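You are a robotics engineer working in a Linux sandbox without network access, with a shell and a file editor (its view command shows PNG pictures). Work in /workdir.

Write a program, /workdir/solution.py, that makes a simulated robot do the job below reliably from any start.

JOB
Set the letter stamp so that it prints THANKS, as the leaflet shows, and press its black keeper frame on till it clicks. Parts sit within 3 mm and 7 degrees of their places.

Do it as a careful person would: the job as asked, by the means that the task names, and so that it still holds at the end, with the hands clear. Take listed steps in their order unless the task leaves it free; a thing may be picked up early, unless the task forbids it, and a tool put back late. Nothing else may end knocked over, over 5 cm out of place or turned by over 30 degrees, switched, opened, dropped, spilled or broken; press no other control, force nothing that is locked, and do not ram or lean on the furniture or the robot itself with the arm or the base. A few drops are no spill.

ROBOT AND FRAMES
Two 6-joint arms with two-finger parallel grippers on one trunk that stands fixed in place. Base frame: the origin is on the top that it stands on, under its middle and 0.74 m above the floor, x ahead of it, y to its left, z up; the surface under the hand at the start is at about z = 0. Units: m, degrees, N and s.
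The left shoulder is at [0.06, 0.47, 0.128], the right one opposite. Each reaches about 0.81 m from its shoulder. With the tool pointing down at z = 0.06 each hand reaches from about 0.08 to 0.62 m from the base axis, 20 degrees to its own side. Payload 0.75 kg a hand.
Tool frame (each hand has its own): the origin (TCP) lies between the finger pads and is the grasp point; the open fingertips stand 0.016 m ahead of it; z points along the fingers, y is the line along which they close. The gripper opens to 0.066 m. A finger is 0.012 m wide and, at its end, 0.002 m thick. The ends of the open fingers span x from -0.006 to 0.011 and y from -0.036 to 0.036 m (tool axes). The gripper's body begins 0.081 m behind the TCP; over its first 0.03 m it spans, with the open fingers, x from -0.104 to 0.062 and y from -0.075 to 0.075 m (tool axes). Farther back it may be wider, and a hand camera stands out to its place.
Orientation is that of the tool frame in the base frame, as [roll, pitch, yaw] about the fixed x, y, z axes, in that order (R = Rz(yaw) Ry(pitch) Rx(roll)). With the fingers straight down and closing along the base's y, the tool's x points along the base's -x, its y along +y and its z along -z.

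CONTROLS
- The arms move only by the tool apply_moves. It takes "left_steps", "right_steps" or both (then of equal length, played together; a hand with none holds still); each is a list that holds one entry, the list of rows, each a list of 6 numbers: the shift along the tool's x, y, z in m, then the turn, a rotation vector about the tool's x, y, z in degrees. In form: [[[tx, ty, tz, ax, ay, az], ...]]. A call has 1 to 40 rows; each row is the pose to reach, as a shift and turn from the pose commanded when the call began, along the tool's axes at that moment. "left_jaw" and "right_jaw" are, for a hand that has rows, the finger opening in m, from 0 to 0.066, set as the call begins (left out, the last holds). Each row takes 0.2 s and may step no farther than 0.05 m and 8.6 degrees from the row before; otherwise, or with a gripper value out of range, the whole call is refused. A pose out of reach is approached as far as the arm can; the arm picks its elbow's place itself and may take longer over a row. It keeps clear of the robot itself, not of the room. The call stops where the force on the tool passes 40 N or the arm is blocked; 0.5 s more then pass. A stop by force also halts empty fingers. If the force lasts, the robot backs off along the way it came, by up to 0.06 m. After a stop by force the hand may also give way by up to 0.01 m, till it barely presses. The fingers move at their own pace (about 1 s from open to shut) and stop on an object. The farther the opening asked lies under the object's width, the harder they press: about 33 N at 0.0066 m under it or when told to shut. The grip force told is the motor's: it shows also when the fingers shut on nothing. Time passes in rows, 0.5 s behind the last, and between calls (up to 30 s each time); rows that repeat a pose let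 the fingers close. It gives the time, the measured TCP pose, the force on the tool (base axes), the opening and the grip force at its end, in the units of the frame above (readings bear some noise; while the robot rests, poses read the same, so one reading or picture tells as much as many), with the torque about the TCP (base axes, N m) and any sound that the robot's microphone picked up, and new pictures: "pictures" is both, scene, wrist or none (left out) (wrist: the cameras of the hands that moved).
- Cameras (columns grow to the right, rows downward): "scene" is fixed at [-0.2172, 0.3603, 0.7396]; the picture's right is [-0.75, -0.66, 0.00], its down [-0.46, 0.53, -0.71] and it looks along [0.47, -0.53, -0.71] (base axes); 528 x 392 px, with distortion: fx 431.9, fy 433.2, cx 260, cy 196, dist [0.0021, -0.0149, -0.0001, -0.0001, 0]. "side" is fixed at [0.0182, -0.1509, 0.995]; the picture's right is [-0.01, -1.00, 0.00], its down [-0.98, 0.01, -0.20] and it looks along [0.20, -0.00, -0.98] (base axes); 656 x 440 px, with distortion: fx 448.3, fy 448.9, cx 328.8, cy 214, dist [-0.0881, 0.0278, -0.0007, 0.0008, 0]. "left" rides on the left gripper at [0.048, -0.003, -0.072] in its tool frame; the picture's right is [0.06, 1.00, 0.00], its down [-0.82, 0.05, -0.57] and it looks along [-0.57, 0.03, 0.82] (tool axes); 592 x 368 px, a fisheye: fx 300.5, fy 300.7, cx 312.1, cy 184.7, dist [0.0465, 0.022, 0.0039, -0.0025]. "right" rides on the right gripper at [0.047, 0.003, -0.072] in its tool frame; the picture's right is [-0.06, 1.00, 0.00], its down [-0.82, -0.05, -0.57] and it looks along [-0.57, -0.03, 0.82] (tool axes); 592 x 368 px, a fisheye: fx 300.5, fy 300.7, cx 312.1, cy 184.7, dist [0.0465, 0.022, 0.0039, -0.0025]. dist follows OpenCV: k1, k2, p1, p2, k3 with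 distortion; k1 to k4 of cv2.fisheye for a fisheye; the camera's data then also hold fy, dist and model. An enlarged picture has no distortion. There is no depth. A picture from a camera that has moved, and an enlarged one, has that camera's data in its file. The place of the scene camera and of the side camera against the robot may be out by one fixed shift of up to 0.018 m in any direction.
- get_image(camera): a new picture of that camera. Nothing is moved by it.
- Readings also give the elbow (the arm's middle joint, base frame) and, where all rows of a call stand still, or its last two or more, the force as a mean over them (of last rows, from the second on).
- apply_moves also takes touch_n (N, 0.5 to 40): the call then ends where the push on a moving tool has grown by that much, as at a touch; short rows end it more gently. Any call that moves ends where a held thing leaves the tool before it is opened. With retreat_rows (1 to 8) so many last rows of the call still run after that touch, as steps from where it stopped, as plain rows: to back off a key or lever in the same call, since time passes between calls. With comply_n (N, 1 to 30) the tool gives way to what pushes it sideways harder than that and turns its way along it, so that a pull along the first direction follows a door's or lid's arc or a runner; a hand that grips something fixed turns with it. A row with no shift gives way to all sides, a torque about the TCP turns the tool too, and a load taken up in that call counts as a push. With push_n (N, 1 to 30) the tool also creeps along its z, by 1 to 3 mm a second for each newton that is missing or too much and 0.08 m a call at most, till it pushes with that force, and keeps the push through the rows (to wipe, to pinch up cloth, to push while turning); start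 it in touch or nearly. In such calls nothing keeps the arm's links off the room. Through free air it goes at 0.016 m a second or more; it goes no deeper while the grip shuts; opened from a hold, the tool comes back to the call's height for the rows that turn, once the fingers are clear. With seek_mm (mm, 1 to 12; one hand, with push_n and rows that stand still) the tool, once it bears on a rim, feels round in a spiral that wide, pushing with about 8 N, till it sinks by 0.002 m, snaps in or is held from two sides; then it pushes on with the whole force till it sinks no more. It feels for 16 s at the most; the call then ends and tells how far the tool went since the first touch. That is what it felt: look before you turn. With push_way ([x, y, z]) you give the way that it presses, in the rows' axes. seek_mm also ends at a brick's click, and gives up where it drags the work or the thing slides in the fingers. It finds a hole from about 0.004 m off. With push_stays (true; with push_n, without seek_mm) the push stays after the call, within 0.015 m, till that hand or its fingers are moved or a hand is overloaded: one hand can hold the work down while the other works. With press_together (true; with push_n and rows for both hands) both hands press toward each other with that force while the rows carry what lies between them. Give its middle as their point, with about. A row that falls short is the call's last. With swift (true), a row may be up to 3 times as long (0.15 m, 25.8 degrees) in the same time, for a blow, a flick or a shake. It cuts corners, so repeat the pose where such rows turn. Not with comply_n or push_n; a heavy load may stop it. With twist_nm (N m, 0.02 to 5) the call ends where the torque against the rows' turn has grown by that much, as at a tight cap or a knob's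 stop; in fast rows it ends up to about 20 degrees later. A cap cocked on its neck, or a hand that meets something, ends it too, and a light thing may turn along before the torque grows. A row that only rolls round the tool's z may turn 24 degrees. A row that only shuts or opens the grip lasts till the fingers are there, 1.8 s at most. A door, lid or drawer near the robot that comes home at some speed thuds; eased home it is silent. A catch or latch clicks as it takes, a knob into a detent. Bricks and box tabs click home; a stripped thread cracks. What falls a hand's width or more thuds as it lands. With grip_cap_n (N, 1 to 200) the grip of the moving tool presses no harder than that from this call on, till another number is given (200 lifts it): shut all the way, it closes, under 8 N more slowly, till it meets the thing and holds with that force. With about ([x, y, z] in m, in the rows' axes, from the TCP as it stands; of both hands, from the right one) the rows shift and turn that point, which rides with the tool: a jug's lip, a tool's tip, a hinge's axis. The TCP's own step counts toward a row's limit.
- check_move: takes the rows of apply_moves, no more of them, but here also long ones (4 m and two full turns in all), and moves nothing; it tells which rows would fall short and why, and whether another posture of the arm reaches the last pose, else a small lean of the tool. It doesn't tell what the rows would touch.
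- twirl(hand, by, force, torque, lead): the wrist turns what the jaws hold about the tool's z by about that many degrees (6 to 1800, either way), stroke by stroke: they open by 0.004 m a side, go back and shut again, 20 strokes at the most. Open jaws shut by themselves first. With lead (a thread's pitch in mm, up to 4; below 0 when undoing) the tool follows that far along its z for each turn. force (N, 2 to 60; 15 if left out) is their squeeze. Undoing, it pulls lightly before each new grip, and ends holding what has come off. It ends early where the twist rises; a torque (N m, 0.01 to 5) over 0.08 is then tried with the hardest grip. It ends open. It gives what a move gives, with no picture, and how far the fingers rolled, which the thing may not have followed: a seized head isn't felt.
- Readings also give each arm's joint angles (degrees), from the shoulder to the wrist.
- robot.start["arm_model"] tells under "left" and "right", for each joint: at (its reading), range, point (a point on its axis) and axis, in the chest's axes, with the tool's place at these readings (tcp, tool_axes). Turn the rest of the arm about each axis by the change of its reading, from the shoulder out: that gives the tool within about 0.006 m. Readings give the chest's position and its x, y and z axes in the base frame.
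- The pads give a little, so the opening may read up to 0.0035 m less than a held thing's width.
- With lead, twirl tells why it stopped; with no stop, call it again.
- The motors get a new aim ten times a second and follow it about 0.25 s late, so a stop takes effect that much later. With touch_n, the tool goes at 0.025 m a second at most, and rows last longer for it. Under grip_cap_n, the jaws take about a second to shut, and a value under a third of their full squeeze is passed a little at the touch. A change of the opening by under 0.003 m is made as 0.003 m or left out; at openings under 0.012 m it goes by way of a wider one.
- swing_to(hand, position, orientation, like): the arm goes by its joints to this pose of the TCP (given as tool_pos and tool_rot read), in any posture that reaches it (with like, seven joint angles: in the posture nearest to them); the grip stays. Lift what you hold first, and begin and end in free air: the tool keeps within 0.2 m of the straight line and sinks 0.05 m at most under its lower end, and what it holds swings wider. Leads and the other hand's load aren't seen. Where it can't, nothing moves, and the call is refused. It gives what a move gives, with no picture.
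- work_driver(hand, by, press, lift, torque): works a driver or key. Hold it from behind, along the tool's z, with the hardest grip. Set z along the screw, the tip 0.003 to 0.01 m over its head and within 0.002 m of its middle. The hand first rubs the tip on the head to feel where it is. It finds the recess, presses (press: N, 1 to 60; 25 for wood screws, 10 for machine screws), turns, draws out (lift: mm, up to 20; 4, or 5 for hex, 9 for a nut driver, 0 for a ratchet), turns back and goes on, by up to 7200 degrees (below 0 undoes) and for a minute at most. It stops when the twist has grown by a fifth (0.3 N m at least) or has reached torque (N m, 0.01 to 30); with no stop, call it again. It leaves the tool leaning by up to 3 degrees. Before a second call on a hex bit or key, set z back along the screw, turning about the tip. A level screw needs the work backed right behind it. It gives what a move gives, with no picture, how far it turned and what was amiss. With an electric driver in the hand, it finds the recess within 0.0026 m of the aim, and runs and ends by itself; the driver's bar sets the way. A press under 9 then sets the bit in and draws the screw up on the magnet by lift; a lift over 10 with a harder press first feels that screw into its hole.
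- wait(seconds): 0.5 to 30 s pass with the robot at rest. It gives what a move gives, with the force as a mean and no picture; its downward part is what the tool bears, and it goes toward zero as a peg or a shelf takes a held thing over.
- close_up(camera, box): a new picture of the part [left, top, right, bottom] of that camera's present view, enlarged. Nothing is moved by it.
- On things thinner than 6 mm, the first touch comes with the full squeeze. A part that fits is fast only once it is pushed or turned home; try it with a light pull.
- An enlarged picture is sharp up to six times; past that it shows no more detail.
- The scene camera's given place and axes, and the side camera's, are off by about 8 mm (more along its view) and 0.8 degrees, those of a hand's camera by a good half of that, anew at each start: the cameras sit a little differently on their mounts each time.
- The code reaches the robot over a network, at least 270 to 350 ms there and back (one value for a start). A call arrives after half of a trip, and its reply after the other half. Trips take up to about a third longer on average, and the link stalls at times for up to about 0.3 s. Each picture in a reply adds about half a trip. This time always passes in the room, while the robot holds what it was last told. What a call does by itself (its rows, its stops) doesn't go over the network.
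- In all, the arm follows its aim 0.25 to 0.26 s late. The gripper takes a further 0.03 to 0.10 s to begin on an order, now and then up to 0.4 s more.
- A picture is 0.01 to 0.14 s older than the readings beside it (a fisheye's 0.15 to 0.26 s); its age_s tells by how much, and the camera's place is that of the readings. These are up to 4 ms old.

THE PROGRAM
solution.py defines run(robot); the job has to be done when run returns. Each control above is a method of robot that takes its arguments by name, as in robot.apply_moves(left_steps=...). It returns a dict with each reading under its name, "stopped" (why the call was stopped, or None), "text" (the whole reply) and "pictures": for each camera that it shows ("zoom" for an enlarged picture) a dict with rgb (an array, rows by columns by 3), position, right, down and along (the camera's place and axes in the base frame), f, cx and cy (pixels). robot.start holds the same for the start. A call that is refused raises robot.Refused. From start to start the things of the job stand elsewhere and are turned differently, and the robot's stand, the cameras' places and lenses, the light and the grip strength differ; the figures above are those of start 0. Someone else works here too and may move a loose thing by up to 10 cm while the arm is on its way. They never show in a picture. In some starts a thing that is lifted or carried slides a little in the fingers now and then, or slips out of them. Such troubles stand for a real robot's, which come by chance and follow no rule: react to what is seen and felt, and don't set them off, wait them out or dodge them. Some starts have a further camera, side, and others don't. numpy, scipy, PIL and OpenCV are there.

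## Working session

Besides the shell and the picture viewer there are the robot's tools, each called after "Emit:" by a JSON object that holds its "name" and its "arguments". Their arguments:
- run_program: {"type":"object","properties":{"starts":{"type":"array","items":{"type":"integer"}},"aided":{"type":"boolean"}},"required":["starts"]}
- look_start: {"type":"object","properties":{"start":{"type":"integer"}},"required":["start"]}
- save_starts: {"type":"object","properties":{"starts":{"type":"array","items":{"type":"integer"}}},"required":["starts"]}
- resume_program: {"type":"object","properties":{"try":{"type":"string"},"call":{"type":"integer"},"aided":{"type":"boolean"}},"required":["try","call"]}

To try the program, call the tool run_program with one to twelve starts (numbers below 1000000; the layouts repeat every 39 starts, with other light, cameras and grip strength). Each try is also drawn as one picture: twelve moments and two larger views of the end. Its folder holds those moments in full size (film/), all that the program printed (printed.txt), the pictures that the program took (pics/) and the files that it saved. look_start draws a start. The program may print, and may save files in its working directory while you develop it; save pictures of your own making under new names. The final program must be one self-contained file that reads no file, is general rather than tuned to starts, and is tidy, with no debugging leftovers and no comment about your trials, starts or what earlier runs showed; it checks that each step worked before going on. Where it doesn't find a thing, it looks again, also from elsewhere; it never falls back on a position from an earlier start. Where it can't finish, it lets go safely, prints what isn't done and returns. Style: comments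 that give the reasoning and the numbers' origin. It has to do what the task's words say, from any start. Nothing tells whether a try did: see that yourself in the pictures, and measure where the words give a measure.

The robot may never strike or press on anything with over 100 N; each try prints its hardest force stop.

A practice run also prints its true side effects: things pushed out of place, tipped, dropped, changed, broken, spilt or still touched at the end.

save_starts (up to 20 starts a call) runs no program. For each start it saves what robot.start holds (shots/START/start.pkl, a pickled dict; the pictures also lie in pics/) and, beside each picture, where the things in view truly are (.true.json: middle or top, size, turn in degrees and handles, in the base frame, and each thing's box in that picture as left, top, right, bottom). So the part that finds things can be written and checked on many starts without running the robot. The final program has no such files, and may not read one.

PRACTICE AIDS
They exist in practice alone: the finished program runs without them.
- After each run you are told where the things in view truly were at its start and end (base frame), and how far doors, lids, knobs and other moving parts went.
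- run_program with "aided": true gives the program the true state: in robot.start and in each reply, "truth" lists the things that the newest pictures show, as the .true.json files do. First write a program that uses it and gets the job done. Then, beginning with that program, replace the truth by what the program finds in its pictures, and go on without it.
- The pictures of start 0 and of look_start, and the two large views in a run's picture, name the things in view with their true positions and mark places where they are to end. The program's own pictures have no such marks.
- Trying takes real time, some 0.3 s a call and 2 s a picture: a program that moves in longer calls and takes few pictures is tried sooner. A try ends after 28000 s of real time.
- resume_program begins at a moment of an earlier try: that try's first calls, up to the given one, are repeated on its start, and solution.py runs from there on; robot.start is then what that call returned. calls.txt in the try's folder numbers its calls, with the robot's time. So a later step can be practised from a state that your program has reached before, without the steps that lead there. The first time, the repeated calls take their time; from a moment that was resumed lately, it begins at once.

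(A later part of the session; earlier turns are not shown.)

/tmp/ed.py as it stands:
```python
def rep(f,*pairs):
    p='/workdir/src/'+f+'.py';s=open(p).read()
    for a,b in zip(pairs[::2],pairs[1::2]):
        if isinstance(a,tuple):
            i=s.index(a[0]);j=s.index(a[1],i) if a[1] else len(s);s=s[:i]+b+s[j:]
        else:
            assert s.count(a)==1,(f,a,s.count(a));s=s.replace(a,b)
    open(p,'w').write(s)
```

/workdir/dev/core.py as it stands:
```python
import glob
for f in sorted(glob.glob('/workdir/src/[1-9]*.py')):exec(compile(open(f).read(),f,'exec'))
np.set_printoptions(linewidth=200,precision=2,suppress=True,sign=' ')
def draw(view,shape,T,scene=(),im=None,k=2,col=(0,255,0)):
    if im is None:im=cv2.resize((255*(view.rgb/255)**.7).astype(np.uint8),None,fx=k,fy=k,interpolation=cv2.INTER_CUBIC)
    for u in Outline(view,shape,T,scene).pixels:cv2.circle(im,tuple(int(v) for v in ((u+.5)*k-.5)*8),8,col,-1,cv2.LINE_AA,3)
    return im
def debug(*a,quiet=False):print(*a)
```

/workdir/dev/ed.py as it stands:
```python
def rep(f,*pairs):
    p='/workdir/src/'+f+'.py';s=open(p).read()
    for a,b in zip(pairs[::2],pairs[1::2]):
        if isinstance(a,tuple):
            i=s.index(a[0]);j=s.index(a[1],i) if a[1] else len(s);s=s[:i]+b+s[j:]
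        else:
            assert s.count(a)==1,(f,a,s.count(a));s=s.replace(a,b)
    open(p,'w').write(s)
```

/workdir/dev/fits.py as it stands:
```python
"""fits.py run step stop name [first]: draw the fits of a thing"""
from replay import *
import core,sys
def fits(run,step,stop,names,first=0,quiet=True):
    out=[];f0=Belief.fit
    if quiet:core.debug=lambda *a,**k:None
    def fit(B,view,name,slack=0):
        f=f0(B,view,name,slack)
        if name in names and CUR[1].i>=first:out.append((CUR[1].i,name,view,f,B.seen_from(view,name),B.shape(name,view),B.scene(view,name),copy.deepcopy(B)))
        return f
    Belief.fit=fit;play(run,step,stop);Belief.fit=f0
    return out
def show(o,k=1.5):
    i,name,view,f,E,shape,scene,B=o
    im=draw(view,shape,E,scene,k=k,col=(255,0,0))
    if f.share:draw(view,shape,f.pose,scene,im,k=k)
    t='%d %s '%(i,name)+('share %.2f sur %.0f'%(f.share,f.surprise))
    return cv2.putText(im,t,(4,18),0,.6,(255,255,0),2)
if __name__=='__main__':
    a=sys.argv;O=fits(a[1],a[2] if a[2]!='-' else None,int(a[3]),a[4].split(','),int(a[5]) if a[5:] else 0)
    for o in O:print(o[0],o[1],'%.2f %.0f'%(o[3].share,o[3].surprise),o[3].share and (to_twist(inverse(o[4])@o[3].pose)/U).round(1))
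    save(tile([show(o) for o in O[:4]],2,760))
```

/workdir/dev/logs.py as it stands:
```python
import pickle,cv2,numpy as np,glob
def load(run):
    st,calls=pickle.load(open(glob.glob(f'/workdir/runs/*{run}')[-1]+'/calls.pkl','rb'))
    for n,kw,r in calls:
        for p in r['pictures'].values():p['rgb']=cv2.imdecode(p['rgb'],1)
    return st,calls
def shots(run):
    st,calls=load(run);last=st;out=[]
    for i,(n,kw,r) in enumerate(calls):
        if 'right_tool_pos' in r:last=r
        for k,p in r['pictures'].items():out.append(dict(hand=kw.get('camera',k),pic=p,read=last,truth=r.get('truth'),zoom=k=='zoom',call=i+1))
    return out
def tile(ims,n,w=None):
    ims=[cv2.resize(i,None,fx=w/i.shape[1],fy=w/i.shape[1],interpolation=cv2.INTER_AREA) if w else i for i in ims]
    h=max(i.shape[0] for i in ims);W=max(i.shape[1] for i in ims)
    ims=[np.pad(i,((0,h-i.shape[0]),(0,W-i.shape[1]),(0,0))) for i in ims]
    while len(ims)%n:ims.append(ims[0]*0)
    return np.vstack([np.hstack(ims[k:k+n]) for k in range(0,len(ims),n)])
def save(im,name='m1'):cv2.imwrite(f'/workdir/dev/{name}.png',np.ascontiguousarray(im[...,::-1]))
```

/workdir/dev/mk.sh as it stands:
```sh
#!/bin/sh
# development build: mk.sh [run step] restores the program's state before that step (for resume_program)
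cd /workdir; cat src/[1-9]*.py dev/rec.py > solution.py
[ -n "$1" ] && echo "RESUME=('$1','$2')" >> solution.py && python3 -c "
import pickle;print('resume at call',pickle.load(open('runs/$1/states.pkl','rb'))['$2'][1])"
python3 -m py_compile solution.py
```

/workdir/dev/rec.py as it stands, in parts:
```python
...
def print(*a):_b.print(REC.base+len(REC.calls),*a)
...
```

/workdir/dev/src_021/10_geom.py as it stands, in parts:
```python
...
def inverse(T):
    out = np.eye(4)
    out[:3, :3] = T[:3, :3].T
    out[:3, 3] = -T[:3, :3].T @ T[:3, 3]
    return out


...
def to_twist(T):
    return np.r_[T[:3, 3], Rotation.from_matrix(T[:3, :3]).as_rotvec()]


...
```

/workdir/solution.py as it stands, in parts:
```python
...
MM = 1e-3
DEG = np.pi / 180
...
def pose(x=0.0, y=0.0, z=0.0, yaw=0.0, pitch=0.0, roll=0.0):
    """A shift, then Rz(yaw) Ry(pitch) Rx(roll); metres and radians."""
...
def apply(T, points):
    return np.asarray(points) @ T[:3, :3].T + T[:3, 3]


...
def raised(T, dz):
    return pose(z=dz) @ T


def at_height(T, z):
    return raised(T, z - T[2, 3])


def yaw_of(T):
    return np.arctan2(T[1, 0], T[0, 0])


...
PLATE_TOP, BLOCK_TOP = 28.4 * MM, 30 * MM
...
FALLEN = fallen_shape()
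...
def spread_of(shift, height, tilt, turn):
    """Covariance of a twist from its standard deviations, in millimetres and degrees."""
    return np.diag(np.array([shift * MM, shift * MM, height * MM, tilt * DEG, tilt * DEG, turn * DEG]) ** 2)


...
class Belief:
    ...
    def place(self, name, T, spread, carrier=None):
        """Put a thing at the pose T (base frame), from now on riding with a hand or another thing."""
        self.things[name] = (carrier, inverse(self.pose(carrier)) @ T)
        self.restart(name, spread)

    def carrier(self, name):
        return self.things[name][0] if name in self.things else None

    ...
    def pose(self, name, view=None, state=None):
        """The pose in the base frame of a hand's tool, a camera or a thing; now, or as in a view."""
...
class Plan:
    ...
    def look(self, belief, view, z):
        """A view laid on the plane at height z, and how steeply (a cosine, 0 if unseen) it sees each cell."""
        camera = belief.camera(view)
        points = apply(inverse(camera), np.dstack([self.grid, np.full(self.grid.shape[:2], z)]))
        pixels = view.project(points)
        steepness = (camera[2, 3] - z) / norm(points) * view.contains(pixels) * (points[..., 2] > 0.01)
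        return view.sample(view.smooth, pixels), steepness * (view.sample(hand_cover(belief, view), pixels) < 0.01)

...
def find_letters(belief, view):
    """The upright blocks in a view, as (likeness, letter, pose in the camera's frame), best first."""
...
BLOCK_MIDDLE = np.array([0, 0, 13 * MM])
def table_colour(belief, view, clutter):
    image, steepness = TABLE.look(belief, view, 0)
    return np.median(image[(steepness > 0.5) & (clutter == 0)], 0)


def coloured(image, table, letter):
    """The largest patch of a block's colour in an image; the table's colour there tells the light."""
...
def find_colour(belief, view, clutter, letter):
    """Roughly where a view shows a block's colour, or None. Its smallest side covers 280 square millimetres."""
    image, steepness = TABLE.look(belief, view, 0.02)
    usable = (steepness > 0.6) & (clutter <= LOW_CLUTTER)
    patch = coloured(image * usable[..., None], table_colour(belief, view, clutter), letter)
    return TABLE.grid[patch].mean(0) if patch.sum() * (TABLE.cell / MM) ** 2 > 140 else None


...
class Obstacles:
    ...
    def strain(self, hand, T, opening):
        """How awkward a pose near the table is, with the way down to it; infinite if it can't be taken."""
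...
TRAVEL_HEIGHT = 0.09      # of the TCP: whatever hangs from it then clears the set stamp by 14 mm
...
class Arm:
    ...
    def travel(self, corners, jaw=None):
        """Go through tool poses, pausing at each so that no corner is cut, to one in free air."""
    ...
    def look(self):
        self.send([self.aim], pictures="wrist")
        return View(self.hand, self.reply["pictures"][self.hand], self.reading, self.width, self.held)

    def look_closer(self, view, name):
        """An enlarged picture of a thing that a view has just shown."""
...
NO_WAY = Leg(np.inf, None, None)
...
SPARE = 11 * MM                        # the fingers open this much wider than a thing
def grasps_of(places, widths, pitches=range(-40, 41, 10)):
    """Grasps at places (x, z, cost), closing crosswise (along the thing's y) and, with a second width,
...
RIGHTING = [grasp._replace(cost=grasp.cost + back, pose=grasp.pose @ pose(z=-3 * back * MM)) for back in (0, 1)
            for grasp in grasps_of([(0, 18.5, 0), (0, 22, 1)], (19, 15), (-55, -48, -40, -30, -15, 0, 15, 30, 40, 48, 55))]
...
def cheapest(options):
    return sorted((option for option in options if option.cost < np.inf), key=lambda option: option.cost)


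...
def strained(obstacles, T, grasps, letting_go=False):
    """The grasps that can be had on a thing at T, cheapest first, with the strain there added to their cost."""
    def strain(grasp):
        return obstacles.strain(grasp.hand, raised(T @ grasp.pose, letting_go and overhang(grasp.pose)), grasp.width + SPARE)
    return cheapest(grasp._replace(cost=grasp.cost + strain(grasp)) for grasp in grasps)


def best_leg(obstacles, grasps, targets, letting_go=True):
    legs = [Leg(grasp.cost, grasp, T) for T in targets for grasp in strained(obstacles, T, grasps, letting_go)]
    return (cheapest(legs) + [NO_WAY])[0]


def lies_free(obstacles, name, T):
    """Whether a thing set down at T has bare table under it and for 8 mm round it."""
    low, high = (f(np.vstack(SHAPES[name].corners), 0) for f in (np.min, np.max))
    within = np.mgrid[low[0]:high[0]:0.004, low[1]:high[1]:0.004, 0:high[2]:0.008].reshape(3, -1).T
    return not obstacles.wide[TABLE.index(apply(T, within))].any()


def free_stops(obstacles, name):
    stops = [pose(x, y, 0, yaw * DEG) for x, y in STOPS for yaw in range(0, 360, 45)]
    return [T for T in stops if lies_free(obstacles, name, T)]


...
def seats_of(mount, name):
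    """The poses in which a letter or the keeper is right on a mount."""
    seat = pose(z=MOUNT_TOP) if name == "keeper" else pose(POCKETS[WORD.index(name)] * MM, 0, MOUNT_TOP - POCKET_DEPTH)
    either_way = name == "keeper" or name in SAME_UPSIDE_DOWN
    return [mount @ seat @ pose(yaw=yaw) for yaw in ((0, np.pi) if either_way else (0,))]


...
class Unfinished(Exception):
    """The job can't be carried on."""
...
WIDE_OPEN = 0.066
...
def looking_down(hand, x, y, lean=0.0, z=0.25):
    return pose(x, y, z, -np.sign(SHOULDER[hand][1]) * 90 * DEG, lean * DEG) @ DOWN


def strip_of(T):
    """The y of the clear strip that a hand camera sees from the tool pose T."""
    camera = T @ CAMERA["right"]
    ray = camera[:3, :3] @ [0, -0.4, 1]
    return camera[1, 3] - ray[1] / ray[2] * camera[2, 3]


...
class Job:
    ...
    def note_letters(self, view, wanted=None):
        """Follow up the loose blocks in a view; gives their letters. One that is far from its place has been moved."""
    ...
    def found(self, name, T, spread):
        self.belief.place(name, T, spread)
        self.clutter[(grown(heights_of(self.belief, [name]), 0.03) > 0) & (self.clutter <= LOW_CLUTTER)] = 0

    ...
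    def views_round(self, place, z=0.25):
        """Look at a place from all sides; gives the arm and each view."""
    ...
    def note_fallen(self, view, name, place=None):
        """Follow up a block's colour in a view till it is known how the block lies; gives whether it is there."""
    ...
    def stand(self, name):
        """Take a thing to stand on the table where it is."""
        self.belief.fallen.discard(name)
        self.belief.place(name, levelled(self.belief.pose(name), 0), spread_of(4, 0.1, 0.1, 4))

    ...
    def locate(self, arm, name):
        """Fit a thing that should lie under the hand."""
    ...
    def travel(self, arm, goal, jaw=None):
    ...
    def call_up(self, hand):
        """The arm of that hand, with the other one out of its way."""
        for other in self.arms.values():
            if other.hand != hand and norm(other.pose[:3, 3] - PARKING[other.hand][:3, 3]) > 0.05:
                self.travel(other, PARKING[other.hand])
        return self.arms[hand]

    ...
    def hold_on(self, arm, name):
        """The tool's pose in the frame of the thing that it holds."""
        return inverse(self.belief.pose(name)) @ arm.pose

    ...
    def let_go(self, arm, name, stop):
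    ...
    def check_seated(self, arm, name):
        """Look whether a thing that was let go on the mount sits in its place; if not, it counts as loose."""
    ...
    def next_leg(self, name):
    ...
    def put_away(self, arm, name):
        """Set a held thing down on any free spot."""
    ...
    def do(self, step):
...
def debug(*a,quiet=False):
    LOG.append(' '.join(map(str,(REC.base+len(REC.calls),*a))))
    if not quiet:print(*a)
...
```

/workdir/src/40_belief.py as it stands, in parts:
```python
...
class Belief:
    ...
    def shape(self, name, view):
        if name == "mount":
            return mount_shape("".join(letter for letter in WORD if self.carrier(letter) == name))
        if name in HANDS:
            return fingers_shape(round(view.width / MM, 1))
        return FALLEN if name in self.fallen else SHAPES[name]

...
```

Emit:
{"name": "run_program", "arguments": {"starts": [145,146,151,154]}}

```text
start 145: the program ran to its end; ended at 1532 s after 627 calls; force stops 0; side effects: none; picture: runs/026_start145/film.png
truly, at the start (base frame, m): maple stamp mount middle [0.221, -0.036, 0.016], turned 49.0 degrees; red letter block middle [0.321, 0.063, 0.015], turned -65.0 degrees; orange letter block middle [0.43, -0.138, 0.015], turned -139.0 degrees; yellow letter block middle [0.346, 0.113, 0.015], turned 169.0 degrees; green letter block middle [0.347, -0.203, 0.015], turned -153.0 degrees; blue letter block middle [0.417, 0.045, 0.015], turned -7.0 degrees; purple letter block middle [0.171, -0.162, 0.015], turned -79.0 degrees; black keeper frame middle [0.36, -0.06, 0.015], turned -90.0 degrees; treats chalkboard middle [0.375, 0.37, 0.072], turned -90.0 degrees; terrazzo sign foot middle [0.28, 0.54,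 0.016], turned -90.0 degrees; white ball finial middle [0.245, 0.38, 0.011], turned -90.0 degrees; leaflet middle [0.594, 0.63, 0.133], turned -90.0 degrees; grooved post middle [0.317, 0.725, 0.08], turned 0.0 degrees; white ball finial middle [0.245, 0.322, 0.011], turned -90.0 degrees; grooved post middle [0.253, 0.725, 0.08], turned 0.0 degrees; teal letter block middle [0.303, -0.2, 0.015], turned -90.0 degrees
truly, at the end (base frame, m): maple stamp mount middle [0.221, -0.034, 0.016], turned 49.0 degrees; red letter block middle [0.184, -0.076, 0.031], turned -131.0 degrees; orange letter block middle [0.199, -0.059, 0.031], turned -131.0 degrees; yellow letter block middle [0.213, -0.042, 0.031], turned -131.0 degrees; green letter block middle [0.227, -0.026, 0.031], turned -131.0 degrees; blue letter block middle [0.242, -0.009, 0.031], turned -131.0 degrees; purple letter block middle [0.256, 0.007, 0.031], turned -131.0 degrees; black keeper frame middle [0.221, -0.034, 0.028], turned -131.0 degrees; treats chalkboard middle [0.375, 0.37, 0.072], turned -90.0 degrees; white ball finial middle [0.245, 0.38, 0.011], turned -90.0 degrees; white ball finial middle [0.245, 0.322, 0.011], turned -90.0 degrees; terrazzo sign foot middle [0.28, 0.54, 0.016], turned -90.0 degrees; teal letter block middle [0.303, -0.2, 0.015], turned -90.0 degrees; pink letter block middle [0.303, 0.14, 0.015], turned -90.0 degrees; grooved post middle [0.317, 0.725, 0.08], turned 0.0 degrees; grooved post middle [0.253, 0.725, 0.08], turned 0.0 degrees
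35 DROP T [0.285 0.02  0.06 ]
37 T: the held thing left the tool
52 fallen T 3 0.90 (array([3.173e-01, 1.000e-04, 1.160e-02]), array([-0.74, -0.58, -0.33]))
52 refined 2 [0.3181 0.0004 0.01  ] [-0.7  -0.61 -0.36]
52 T right 3.8 
55 T: T is not where it was
75 fallen T 6 0.94 (array([ 0.2778, -0.047 ,  0.0085]), array([-0.73, -0.67, -0.16]))
75 refined 6 [ 0.278  -0.046   0.0075] [-0.73 -0.68 -0.09]
89 T left 11.5 [0.15 0.1  0.  ]
107 T: T is not where it was
109 moved T [0.149 0.102] 0.91
132 nudged [-0.8 -1.7 -0.1 -0.6 -0.  -0.2]
148 DROP H [ 0.347 -0.087  0.06 ]
150 H: the held thing left the tool
170 fallen H 5 0.94 (array([ 0.2863, -0.0396,  0.0104]), array([-0.7 , -0.69, -0.17]))
170 refined 5 [ 0.2857 -0.0395  0.0087] [-0.71 -0.69 -0.09]
186 H left 11.5 [0.15 0.1  0.  ]
211 slide [-1.2 -0.2 -1.8  0.  -0.   0.2]
230 DROP A [ 0.238 -0.024  0.065]
232 A: the held thing left the tool
253 fallen A 5 0.94 (array([ 0.2263, -0.0256,  0.0314]), array([-0.53, -0.62,  0.58]))
253 refined 5 [ 0.227  -0.0235  0.0283] [-0.55 -0.63  0.54]
253 A right 3.6 [0.15 0.   0.  ]
271 A: A is not where it was
273 moved A [ 0.151 -0.001] 0.92
304 DROP N [ 0.269 -0.065  0.063]
306 N: the held thing left the tool
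329 fallen N 6 0.94 (array([ 0.2422, -0.0957,  0.007 ]), array([-0.44,  0.89, -0.06]))
329 refined 5 [ 0.2421 -0.0961  0.0078] [-0.42  0.9  -0.13]
343 N left 11.7 [0.15 0.1  0.  ]
382 nudged [-1.2 -1.3 -0.6 -0.6  0.4 -0.1]
398 DROP K [0.323 0.016 0.062]
400 K: the held thing left the tool
419 fallen K 4 0.96 (array([0.3176, 0.0451, 0.008 ]), array([ 0.25, -0.96, -0.11]))
419 refined 3 [0.318  0.0435 0.0076] [ 0.24 -0.96 -0.13]
432 K left 11.8 [0.15 0.1  0.  ]
480 DROP S [ 0.236 -0.031  0.062]
482 S: the held thing left the tool
509 fallen S 6 0.92 (array([ 0.2742, -0.1439,  0.0098]), array([ 0.35,  0.94, -0.01]))
509 refined 4 [ 0.2744 -0.1432  0.0091] [ 0.34  0.94 -0.09]
509 S left 12.3 [0.15 0.1  0.  ]
540 nudged [-0.7 -1.3  0.9 -0.4  0.1  0.4]
575 nudged [-1.6 -0.4 17.5 -0.1  0.3 -0. ]
577 keeper: keeper did not go in
622 # apply_moves {'heard': 'snap'}
623 pressed right 0.004 25 [-1.6, -4.8, 26.0]
625 The stamp is set and its keeper has clicked.

start 146: the program ran to its end; ended at 670 s after 293 calls; force stops 0; side effects: none; picture: runs/026_start146/film.png
truly, at the start (base frame, m): maple stamp mount middle [0.168, -0.256, 0.016], turned -24.0 degrees; red letter block middle [0.224, 0.013, 0.015], turned -174.0 degrees; orange letter block middle [0.38, -0.19, 0.015], turned -8.0 degrees; yellow letter block middle [0.3, -0.072, 0.015], turned -171.0 degrees; green letter block middle [0.475, -0.037, 0.015], turned 83.0 degrees; blue letter block middle [0.165, -0.043, 0.015], turned 101.0 degrees; purple letter block middle [0.23, -0.057, 0.015], turned -168.0 degrees; black keeper frame middle [0.36, -0.06, 0.015], turned -90.0 degrees; treats chalkboard middle [0.375, 0.37, 0.072], turned -90.0 degrees; terrazzo sign foot middle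 [0.28, 0.54, 0.016], turned -90.0 degrees; white ball finial middle [0.245, 0.38, 0.011], turned -90.0 degrees; leaflet middle [0.594, 0.63, 0.133], turned -90.0 degrees; teal letter block middle [0.303, -0.2, 0.015], turned -90.0 degrees; grooved post middle [0.317, 0.725, 0.08], turned 0.0 degrees; white ball finial middle [0.245, 0.322, 0.011], turned -90.0 degrees; grooved post middle [0.253, 0.725, 0.08], turned 0.0 degrees
truly, at the end (base frame, m): maple stamp mount middle [0.168, -0.256, 0.016], turned -24.0 degrees; red letter block middle [0.219, -0.278, 0.031], turned -24.0 degrees; orange letter block middle [0.199, -0.269, 0.031], turned 156.0 degrees; yellow letter block middle [0.178, -0.26, 0.031], turned -24.0 degrees; green letter block middle [0.504, -0.062, 0.008], turned 46.0 degrees; blue letter block middle [0.166, -0.054, 0.015], turned 99.0 degrees; purple letter block middle [0.23, -0.057, 0.015], turned -168.0 degrees; black keeper frame middle [0.36, -0.06, 0.015], turned -90.0 degrees; treats chalkboard middle [0.375, 0.37, 0.072], turned -90.0 degrees; white ball finial middle [0.245, 0.38, 0.011], turned -90.0 degrees; white ball finial middle [0.245, 0.322, 0.011], turned -90.0 degrees; terrazzo sign foot middle [0.28, 0.54, 0.016], turned -90.0 degrees; teal letter block middle [0.303, -0.2, 0.015], turned -90.0 degrees; pink letter block middle [0.303, 0.14, 0.015], turned -90.0 degrees; grooved post middle [0.317, 0.725, 0.08], turned 0.0 degrees; grooved post middle [0.253, 0.725, 0.08], turned 0.0 degrees
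34 DROP T [ 0.235 -0.015  0.061]
36 T: the held thing left the tool
60 fallen T 6 0.91 (array([0.2489, 0.1063, 0.0124]), array([-0.41, -0.91, -0.01]))
60 refined 6 [0.2489 0.1066 0.0106] [-0.41 -0.9  -0.12]
60 T left 11.7 [0.15 0.05 0.  ]
79 moved T [0.15  0.055] 0.93
79 T: T has been moved
88 slide [-0.2  0.1 -2.1 -0.2 -0.4 -0.1]
115 DROP H [ 0.197 -0.265  0.028]
117 H: the held thing left the tool
128 fallen H 2 0.76 (array([ 0.1963, -0.2657,  0.0501]), array([-0.04, -0.01,  1.  ]))
128 refined 2 [ 0.1961 -0.2654  0.0453] [-0.17 -0.06  0.98]
131 H: H is not where it was
139 fallen H 2 0.70 (array([ 0.1947, -0.2658,  0.0482]), array([0.  , 0.04, 1.  ]))
139 refined 1 [ 0.1955 -0.2654  0.0447] [-0.13  0.06  0.99]
182 DROP A [ 0.292 -0.089  0.063]
184 A: the held thing left the tool
207 fallen A 6 0.62 (array([ 0.2905, -0.0873,  0.0038]), array([0.02, 0.1 , 0.99]))
207 refined 3 [ 0.2908 -0.0858  0.0066] [-0.04  0.05  1.  ]
209 moved A [ 0.29 -0.09] 0.91
209 A: A has been moved
238 DROP N [ 0.415 -0.052  0.065]
240 N: the held thing left the tool
245 fallen N 0 0.00 0
247 fallen N 0 0.00 0
249 fallen N 0 0.00 0
258 fallen N 0 0.00 0
261 fallen N 0 0.00 0
268 fallen N 0 0.00 0
291 Stopped, as N can't be found. Not done: N, K, S, keeper, click.

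start 151: the program ran to its end; ended at 810 s after 351 calls; force stops 0; side effects: none; picture: runs/026_start151/film.png
truly, at the start (base frame, m): maple stamp mount middle [0.103, -0.108, 0.016], turned -99.0 degrees; red letter block middle [0.226, -0.129, 0.015], turned 131.0 degrees; orange letter block middle [0.233, -0.063, 0.015], turned 158.0 degrees; yellow letter block middle [0.287, 0.025, 0.015], turned 137.0 degrees; green letter block middle [0.269, -0.359, 0.015], turned 88.0 degrees; blue letter block middle [0.107, -0.322, 0.015], turned -159.0 degrees; purple letter block middle [0.308, 0.084, 0.015], turned -156.0 degrees; black keeper frame middle [0.31, -0.11, 0.015], turned -90.0 degrees; treats chalkboard middle [0.325, 0.32, 0.072], turned -90.0 degrees; leaflet middle [0.544, 0.58, 0.133], turned -90.0 degrees; terrazzo sign foot middle [0.23, 0.49, 0.016], turned -90.0 degrees; grooved post middle [0.267, 0.675, 0.08], turned 0.0 degrees; grooved post middle [0.203, 0.675, 0.08], turned 0.0 degrees; teal letter block middle [0.253, -0.25, 0.015], turned -90.0 degrees; white ball finial middle [0.195, 0.33, 0.011], turned -90.0 degrees; white ball finial middle [0.195, 0.272, 0.011], turned -90.0 degrees
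truly, at the end (base frame, m): maple stamp mount middle [0.103, -0.108, 0.016], turned -99.0 degrees; red letter block middle [0.093, -0.162, 0.031], turned -99.0 degrees; orange letter block middle [0.097, -0.14, 0.031], turned -99.0 degrees; yellow letter block middle [0.101, -0.118, 0.031], turned -99.0 degrees; green letter block middle [0.104, -0.097, 0.031], turned 81.0 degrees; blue letter block middle [0.107, -0.322, 0.015], turned -159.0 degrees; purple letter block middle [0.308, 0.084, 0.015], turned -156.0 degrees; black keeper frame middle [0.31, -0.11, 0.015], turned -90.0 degrees; treats chalkboard middle [0.325, 0.32, 0.072], turned -90.0 degrees; white ball finial middle [0.195, 0.33, 0.011], turned -90.0 degrees; terrazzo sign foot middle [0.23, 0.49, 0.016], turned -90.0 degrees; white ball finial middle [0.195, 0.272, 0.011], turned -90.0 degrees; teal letter block middle [0.253, -0.25, 0.015], turned -90.0 degrees; grooved post middle [0.267, 0.675, 0.08], turned 0.0 degrees; grooved post middle [0.203, 0.675, 0.08], turned 0.0 degrees; leaflet middle [0.544, 0.58, 0.133], turned -90.0 degrees
35 DROP T [ 0.112 -0.158  0.061]
37 T: the held thing left the tool
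54 fallen T 4 0.54 (array([ 0.1125, -0.1558,  0.0283]), array([0.01, 0.01, 1.  ]))
54 refined 2 [ 0.1109 -0.1534  0.0285] [-0.05  0.06  1.  ]
70 T: T is not where it was
72 moved T [ 0.15  -0.159] 0.91
98 DROP H [ 0.126 -0.124  0.062]
100 H: the held thing left the tool
123 fallen H 6 0.94 (array([ 0.1988, -0.09  ,  0.0116]), array([ 0.13, -0.98, -0.15]))
123 refined 6 [ 0.1997 -0.0901  0.0091] [ 0.15 -0.99 -0.09]
135 H right 11.4 [ 0.15 -0.16  0.  ]
139 H: H is not where it was
156 fallen H 5 0.94 (array([ 0.1521, -0.158 ,  0.0071]), array([ 1.  , -0.04, -0.  ]))
156 refined 2 [ 0.152  -0.1577  0.0046] [ 0.98  0.02 -0.22]
156 H right 13.7 [0.15 0.1  0.  ]
160 H: H is not where it was
178 fallen H 5 0.93 (array([ 0.1526, -0.1581,  0.0072]), array([ 0.99, -0.01, -0.1 ]))
178 refined 2 [ 0.153  -0.1576  0.0048] [ 0.98  0.01 -0.19]
178 H right 13.3 [0.15 0.1  0.  ]
182 H: H is not where it was
200 fallen H 5 0.90 (array([ 0.1536, -0.1574,  0.0089]), array([ 1.  , -0.01, -0.05]))
200 refined 2 [ 0.1527 -0.1564  0.0058] [ 0.99  0.01 -0.16]
200 H right 13.1 [0.15 0.1  0.  ]
217 H right 2.3 
245 DROP A [ 0.115 -0.109  0.062]
247 A: the held thing left the tool
267 fallen A 5 0.63 (array([ 0.1145, -0.1036,  0.0313]), array([-0.02,  0.  ,  1.  ]))
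267 refined 4 [ 0.1167 -0.1045  0.0298] [-0.06  0.04  1.  ]
305 DROP N [ 0.111 -0.098  0.059]
307 N: the held thing left the tool
327 fallen N 4 0.40 (array([ 0.1107, -0.092 ,  0.014 ]), array([-0.06, -0.03,  1.  ]))
327 refined 2 [ 0.1104 -0.0925  0.0136] [-0.06 -0.02  1.  ]
331 moved N [ 0.108 -0.093] 0.85
349 Stopped, as there is no way to bring N to its place. Not done: N, K, S, keeper, click.

start 154: the program ran to its end; ended at 2252 s after 1028 calls; force stops 0; side effects: type t on the floor; picture: runs/026_start154/film.png
truly, at the start (base frame, m): maple stamp mount middle [0.192, 0.032, 0.016], turned -162.0 degrees; red letter block middle [0.333, 0.261, 0.015], turned 68.0 degrees; orange letter block middle [0.351, -0.182, 0.015], turned 107.0 degrees; yellow letter block middle [0.278, -0.094, 0.015], turned 130.0 degrees; green letter block middle [0.391, -0.244, 0.015], turned -115.0 degrees; blue letter block middle [0.249, -0.31, 0.015], turned -77.0 degrees; purple letter block middle [0.238, -0.221, 0.015], turned 78.0 degrees; black keeper frame middle [0.36, -0.06, 0.015], turned -90.0 degrees; treats chalkboard middle [0.375, 0.37, 0.072], turned -90.0 degrees; terrazzo sign foot middle [0.28, 0.54, 0.016], turned -90.0 degrees; white ball finial middle [0.245, 0.38, 0.011], turned -90.0 degrees; leaflet middle [0.594, 0.63, 0.133], turned -90.0 degrees; teal letter block middle [0.303, -0.2, 0.015], turned -90.0 degrees; grooved post middle [0.317, 0.725, 0.08], turned 0.0 degrees; white ball finial middle [0.245, 0.322, 0.011], turned -90.0 degrees; grooved post middle [0.253, 0.725, 0.08], turned 0.0 degrees
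truly, at the end (base frame, m): maple stamp mount middle [0.192, 0.032, 0.016], turned -162.0 degrees; red letter block middle [-0.041, -0.228, -0.732], turned -53.0 degrees; orange letter block middle [0.351, -0.182, 0.015], turned 107.0 degrees; yellow letter block middle [0.278, -0.094, 0.015], turned 130.0 degrees; green letter block middle [0.391, -0.244, 0.015], turned -115.0 degrees; blue letter block middle [0.249, -0.31, 0.015], turned -77.0 degrees; purple letter block middle [0.238, -0.221, 0.015], turned 78.0 degrees; black keeper frame middle [0.36, -0.06, 0.015], turned -90.0 degrees; treats chalkboard middle [0.375, 0.37, 0.072], turned -90.0 degrees; white ball finial middle [0.245, 0.38, 0.011], turned -90.0 degrees; white ball finial middle [0.245, 0.322, 0.011], turned -90.0 degrees; terrazzo sign foot middle [0.28, 0.54, 0.016], turned -90.0 degrees; teal letter block middle [0.303, -0.2, 0.015], turned -90.0 degrees; pink letter block middle [0.303, 0.14, 0.015], turned -90.0 degrees; grooved post middle [0.317, 0.725, 0.08], turned 0.0 degrees; grooved post middle [0.253, 0.725, 0.08], turned 0.0 degrees
27 T left 2.9 
39 DROP T [0.247 0.054 0.052]
41 T: the held thing left the tool
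60 fallen T 4 0.93 (array([0.2606, 0.0081, 0.0145]), array([ 0.  , -0.19, -0.98]))
60 refined 4 [0.2601 0.0096 0.0153] [ 0.   -0.02 -1.  ]
64 T: T is not where it was
87 fallen T 6 0.90 (array([ 0.2032, -0.062 ,  0.0179]), array([ 0.01,  0.03, -1.  ]))
87 refined 4 [ 0.2039 -0.0612  0.0186] [ 0.05 -0.03 -1.  ]
976 # apply_moves {'heard': 'thud', 'stopped in row 7 (right hand)': 'the held thing left the tool; the commanded pose is now the measured one'}
977 T: stopped in row 7 (right hand): the held thing left the tool; the commanded pose is now the measured one
982 moved H [ 0.395 -0.178] 0.91
982 moved A [ 0.318 -0.089] 0.87
982 moved Y [ 0.344 -0.196] 0.86
1026 Stopped, as T can't be found. Not done: T, H, A, N, K, S, keeper, click.
```

```bash
cd /workdir && sed -n 1,14p runs/026_start154/log.txt | cut -c1-140; echo ...; tail -12 runs/026_start154/log.txt | cut -c1-170; echo; tail -12 runs/026_start151/log.txt | cut -c1-150; python3 - <<'E'
import sys;sys.path.insert(0,'dev')
from logs import *
st,calls=load('026_start154')
for i in range(970,978):
    n,kw,r=calls[i];print(i+1,n,{k:(len(v[0]) if k.endswith('steps') else v) for k,v in kw.items()},r.get('right_tool_pos'),r.get('right_width'))
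ims=[]
for run,cs in (('026_start154',(50,53)),('026_start151',(316,319)),('026_start146',(245,261))):
    S=shots(run)
    for c in cs:
        s=[s for s in S if s['call']>=c and (s['zoom'] or run=='026_start146')][0]
        im=s['pic']['rgb'];im=cv2.resize(im,None,fx=330/im.shape[0],fy=330/im.shape[0],interpolation=cv2.INTER_AREA)
        ims.append(cv2.putText(im,'%s %d'%(run[-3:],s['call']),(4,22),0,.6,(255,255,0),2))
save(tile(ims,2))
E
```

```text
27 bar mount [ 0.1942  0.0318 -0.0003] 0.3
27 bar keeper [ 0.3638 -0.0598  0.0129] 0.6
27 T left 2.9 
37 hold 0.90 0
37 slide [-0.2 -0.4 -0.4 -0.6  0.5 -0.1]
39 DROP T [0.247 0.054 0.052]
60 fallen T 4 0.93 (array([0.2606, 0.0081, 0.0145]), array([ 0.  , -0.19, -0.98]))
60 refined 4 [0.2601 0.0096 0.0153] [ 0.   -0.02 -1.  ]
60 T right 0.0 
87 fallen T 6 0.90 (array([ 0.2032, -0.062 ,  0.0179]), array([ 0.01,  0.03, -1.  ]))
87 refined 4 [ 0.2039 -0.0612  0.0186] [ 0.05 -0.03 -1.  ]
87 T right 0.0 
101 T right 0.0 
114 T right 0.0 
...
875 T right 0.0 
888 T right 0.0 
900 T right 0.0 
913 T right 0.0 
926 T right 0.0 
939 T right 0.0 
953 T right 0.0 
967 T right 0.0 
976 # apply_moves {'heard': 'thud', 'stopped in row 7 (right hand)': 'the held thing left the tool; the commanded pose is now the measured one'}
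982 moved H [ 0.395 -0.178] 0.91
982 moved A [ 0.318 -0.089] 0.87
982 moved Y [ 0.344 -0.196] 0.86

288 slide [-1.   0.1  0.4  1.   0.8 -0.3]
292 hold 0.83 0
292 slide [-0.  -0.1  0.  -0.2  0.   0. ]
292 miss 0.9 [-0.9 -0.2 11.2 -0.2 -0.1 -0. ]
293 entered [-0.8 -0.1  4.9 -0.2 -0.1 -0. ]
294 down [-1.1  0.   1.1 -0.2 -0.  -0. ]
298 after True [-0.2 -0.1 -0.4 -0.2 -0.1  0.1]
298 N right 0.0 
305 DROP N [ 0.111 -0.098  0.059]
327 fallen N 4 0.40 (array([ 0.1107, -0.092 ,  0.014 ]), array([-0.06, -0.03,  1.  ]))
327 refined 2 [ 0.1104 -0.0925  0.0136] [-0.06 -0.02  1.  ]
331 moved N [ 0.108 -0.093] 0.85
971 apply_moves {'right_steps': 15} [0.1303, -0.1756, 0.0252] 0.0403
972 apply_moves {'right_steps': 11} [0.1308, -0.1752, 0.0238] 0.0403
973 apply_moves {'right_steps': 1, 'right_jaw': 0.0} [0.1309, -0.1747, 0.0234] 0.0238
974 apply_moves {'right_steps': 4} [0.1301, -0.175, 0.0468] 0.0238
975 apply_moves {'right_steps': 9} [0.1283, -0.1705, 0.0906] 0.0238
976 apply_moves {'right_steps': 1, 'pictures': 'wrist'} [0.1283, -0.1703, 0.0908] 0.0238
977 apply_moves {'right_steps': 13} [0.1281, -0.1735, 0.058] 0.0
978 apply_moves {'right_steps': 1, 'right_jaw': 0.0} [0.1281, -0.1735, 0.0581] 0.0
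```

View /workdir/dev/m1.png

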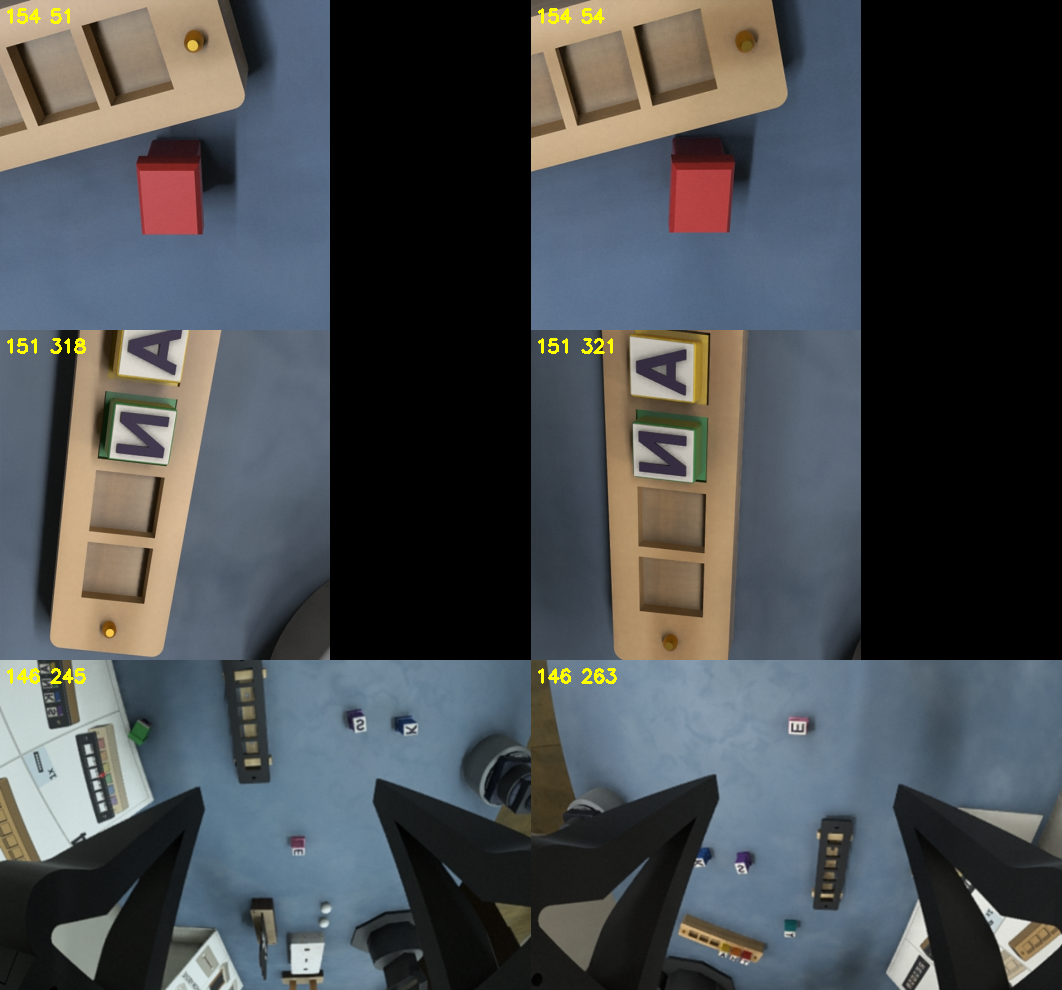

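```bash
cd /workdir/dev && cat > t.py <<'E'
from fits import *
O=fits('026_start151','r139',165,['H'])
for o in O:print(o[0],'%.2f %.0f'%(o[3].share,o[3].surprise),o[3].share and (to_twist(inverse(o[4])@o[3].pose)/U).round(1))
save(tile([cv2.resize(show(o),(480,480)) for o in O[:6]],3))
E
python3 t.py
```

```text
H: H is not where it was
156 0.86 8 [ -0.8  -0.9  -2.3   0.3 -13.4   1.6]
156 0.56 8 [ 2.9  0.6 -0.1 -0.   0.   0.1]
156 0.36 7 [ 1.9 -0.5  0.   0.1  0.2  0.2]
156 0.35 7 [-0.   0.6  0.9  0.1 -0.1 -0.3]
156 0.40 1 [ 0.5 -0.1 -0.1  0.   0.1 -0. ]
160 0.37 8 [-0.2  0.9 -0.4 -6.3  0.1 -6. ]
```

View /workdir/dev/m1.png

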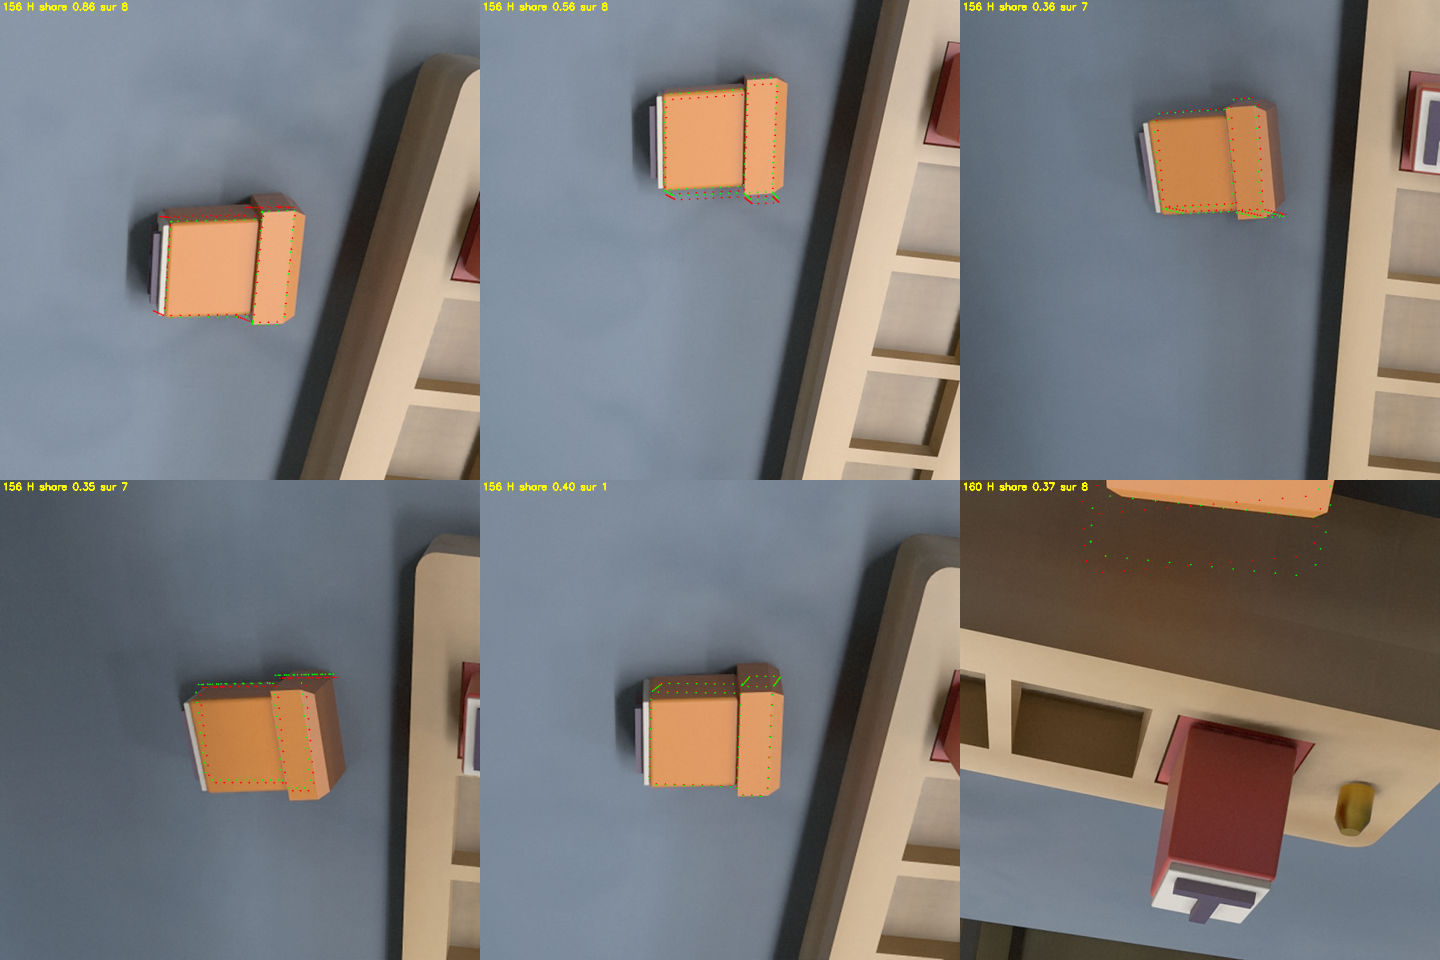

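```bash
cd /workdir && python3 - <<'E'
import sys;sys.path.insert(0,'dev')
from ed import rep
rep('55_fallen','''def fit_colour(''','''def crossing(eyes, rays):
    """The point that is nearest to some lines of sight."""
    across = [np.eye(3) - np.outer(ray, ray) / (ray @ ray) for ray in rays]
    return np.linalg.lstsq(np.vstack(across), np.hstack([A @ eye for A, eye in zip(across, eyes)]), rcond=None)[0]


def fit_faces(belief, views, letter):
    """The pose of a block that stands upright at any height, or None unless three views show its letter."""
    faces = []
    for view in views:
        camera = belief.camera(view)
        faces += [(camera[:3, 3], camera @ seen) for _, which, seen in find_letters(belief, view) if which == letter][:1]
    if len(faces) < 3:
        return None
    face = np.array([0, 0, BLOCK_TOP - MM])
    return pose(*crossing([eye for eye, _ in faces], [apply(T, face) - eye for eye, T in faces]) - face, yaw_of(faces[0][1]))


def fit_colour(''',
('    across = [np.eye(3) - np.outer(ray, ray) / (ray @ ray) for ray in rays.mean(1)]','\n    def overlap'),'''    middle = crossing(eyes, rays.mean(1))
''')
rep('68_plan',('def over_ground','def seats_of('),'''def lowest(T):
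    """The height of a fallen block's lowest corner."""
    return apply(T, np.vstack(FALLEN.corners))[:, 2].min()


def grounded(T):
    """A fallen block with the same tilt, but on the table at the origin and squared to the axes."""
    level = min(T[:3, 0], T[:3, 1], key=lambda axis: abs(axis[2]))
    return inverse(pose(*apply(T, BLOCK_MIDDLE)[:2], lowest(T), np.arctan2(level[1], level[0]))) @ T


def plan_righting(obstacles, name, T, held=None):
    """The first leg of the best way to stand up the block at T. Where that can't be done at once, it is taken by its
    sides or its ends and laid down with more room and the handier way round; one on its head is laid on its side."""
    stops = free_stops(obstacles, name)
    best = best_leg(obstacles, held or strained(obstacles, T, RIGHTING)[:16], stops)
    if best is not NO_WAY:
        return best
    turns, pitches = ([np.eye(4)], (-20, 0, 20)) if T[2, 2] > -0.6 else ([pose(pitch=np.pi / 2), pose(roll=np.pi / 2)], (-50, -40, 40, 50))
    size = np.ptp(apply(grounded(T), np.vstack(FALLEN.corners)), axis=0) / MM
    above = grasps_of([(0, size[2] / 2 + rise, rise / 2) for rise in (0, 3, 6)], (size[1] + 2, size[0] + 2), pitches)
    grasps = held or strained(obstacles, T, [g._replace(pose=inverse(grounded(T)) @ g.pose) for g in above])[:8]
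    targets = [stop @ grounded(T @ turn) for turn in turns for stop in stops]
    legs = cheapest(best_leg(obstacles, grasps, [target]) for target in targets if lies_free(obstacles, name, target))
    return min(legs[:48], key=lambda leg: leg.cost + best_leg(obstacles, RIGHTING, [leg.target], False).cost, default=NO_WAY)


''')
rep('70_job',('    def views_round','    def look_round'),'''    def views_round(self, place):
        """Look at a place from all sides, or from as near to that as the hand can get; gives the arm and each view."""
        arm = self.call_up("left" if place[1] > 0 else "right")
        for angle in np.arange(6) * 60 * DEG:
            obstacles = self.obstacles()
            for x in np.linspace(place[0], 0.25, 6):      # the arms have most room at x = 0.25
                T = looking_down(arm.hand, x + 0.07 * np.cos(angle), 0)
                T[1, 3] += place[1] + 0.05 * np.sin(angle) - strip_of(T)
                if obstacles.strain(arm.hand, T, WIDE_OPEN) < np.inf:
                    self.travel(arm, T, None if arm.held else WIDE_OPEN)
                    view = arm.look()
                    self.note_letters(view)
                    yield arm, view
                    break

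''',
('    def note_fallen','    def stand('),'''    def note_fallen(self, name, place):
        """Find how the block lies whose colour or letter has shown at a place; gives whether it is there."""
        belief, views, patches = self.belief, [], []
        belief.fallen.add(name)
        belief.place(name, pose(*place), spread_of(10, 10, 90, 90))
        for arm, view in self.views_round(place):
            closer = arm.look_closer(view, name)
            patch = coloured(closer.smooth, table_colour(belief, view, self.clutter), name)
            views.append(view)
            if patch.sum() * (belief.camera(view)[2, 3] / closer.lens["f"] / MM) ** 2 > SMALLEST_PATCH:
                patches.append((closer, patch))
        T, overlap = fit_colour(belief, patches) if len(patches) > 1 else (None, 0)
        debug("fallen", name, len(patches), "%.2f" % overlap, overlap and (apply(T, BLOCK_MIDDLE).round(4), T[:3, 2].round(2)))
        # A lying block overlaps its patches by 0.87 and more. An upright one shows little colour, but its letter.
        upright = fit_faces(belief, views, name) if overlap < 0.85 else None
        if upright is None and overlap < 0.5:
            belief.fallen.discard(name)
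            return False
        T = T if upright is None else upright
        if upright is not None:debug("upright", T[:3, 3].round(4))
        on_table = lowest(T) < 6 * MM
        self.found(name, raised(T, -lowest(T) * on_table), spread_of(2, 2, 3, 3))
        if on_table and T[2, 2] > np.cos(15 * DEG):
            self.stand(name)
        return True

''',
'''                    there = self.note_fallen(views[-1], name, belief.pose(name)[:2, 3] if there else None)
''','''                    place = belief.pose(name)[:2, 3] if there else find_colour(belief, views[-1], self.clutter, name)
                    there = place is not None and self.note_fallen(name, place)
''',
'''        self.travel(arm, at_height(belief.pose(name) @ grasp.pose, TRAVEL_HEIGHT), grasp.width + SPARE)
        self.locate(arm, name)
''','''        over = at_height(belief.pose(name) @ grasp.pose, TRAVEL_HEIGHT)
        blind = over[2, 0] < -np.sin(25 * DEG)      # leaning so, the camera doesn't see what is straight under the fingers
        self.travel(arm, at_height(over @ pose(z=-0.08 * blind), TRAVEL_HEIGHT), grasp.width + SPARE)
        self.locate(arm, name)
        if blind:
            self.travel(arm, over)
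''',
'''        while belief.carrier(name) != "mount":
            leg = self.next_leg(name)
''','''        for _ in range(MOST_LEGS):
            if belief.carrier(name) == "mount":
                return self.check_seated(arm or self.hover_over(name), name)
            leg = self.next_leg(name)
''',
'''        self.check_seated(arm or self.hover_over(name), name)

    def hover_over''','''        raise Unfinished(f"{name} can't be brought nearer to its place")

    def hover_over''',
'''WIDE_OPEN = 0.066
''','''WIDE_OPEN = 0.066
MOST_LEGS = 7         # of a thing's way; a block on its head needs five at worst
MOST_SETBACKS = 12    # in one step
''','setbacks > 12','setbacks > MOST_SETBACKS',
('    def put_away','    def do(self'),'''    def put_away(self, arm, name):
        """Set a held thing down on any free spot."""
        obstacles, grasp = self.obstacles(name), arm.grasp._replace(pose=self.hold_on(arm, name))
        leg = self.next_leg(name) if name in self.belief.fallen else best_leg(obstacles, [grasp], free_stops(obstacles, name))
        if leg is NO_WAY:
            raise Unfinished(f"there is nowhere to set {name} down")
        self.travel(arm, at_height(leg.target @ grasp.pose, TRAVEL_HEIGHT))
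        self.let_go(arm, name, leg.target)

''')
rep('55_fallen','''BLOCK_MIDDLE = np.array([0, 0, 13 * MM])
''','''BLOCK_MIDDLE = np.array([0, 0, 13 * MM])
SMALLEST_PATCH = 120      # square millimetres; a block's narrow side has 400, a brass pin 40
''',' Its smallest side covers 280 square millimetres.','','** 2 > 140 else','** 2 > SMALLEST_PATCH else')
E
sh dev/mk.sh && echo "DROPS=dict.fromkeys('THANKS',(8,45))" >> solution.py; python3 - <<'E'
import pickle
print({k:v[1] for k,v in pickle.load(open('/workdir/runs/026_start154/states.pkl','rb')).items()})
E
```

```text
{'survey': 0, 'T': 27, 'r41': 41, 'r64': 64, 'r977': 977}
```

```bash
cd /workdir && sh dev/mk.sh 026_start154 r41 && echo "DROPS=dict.fromkeys('HANKS',(8,45))" >> solution.py
```

```text
resume at call 41
```

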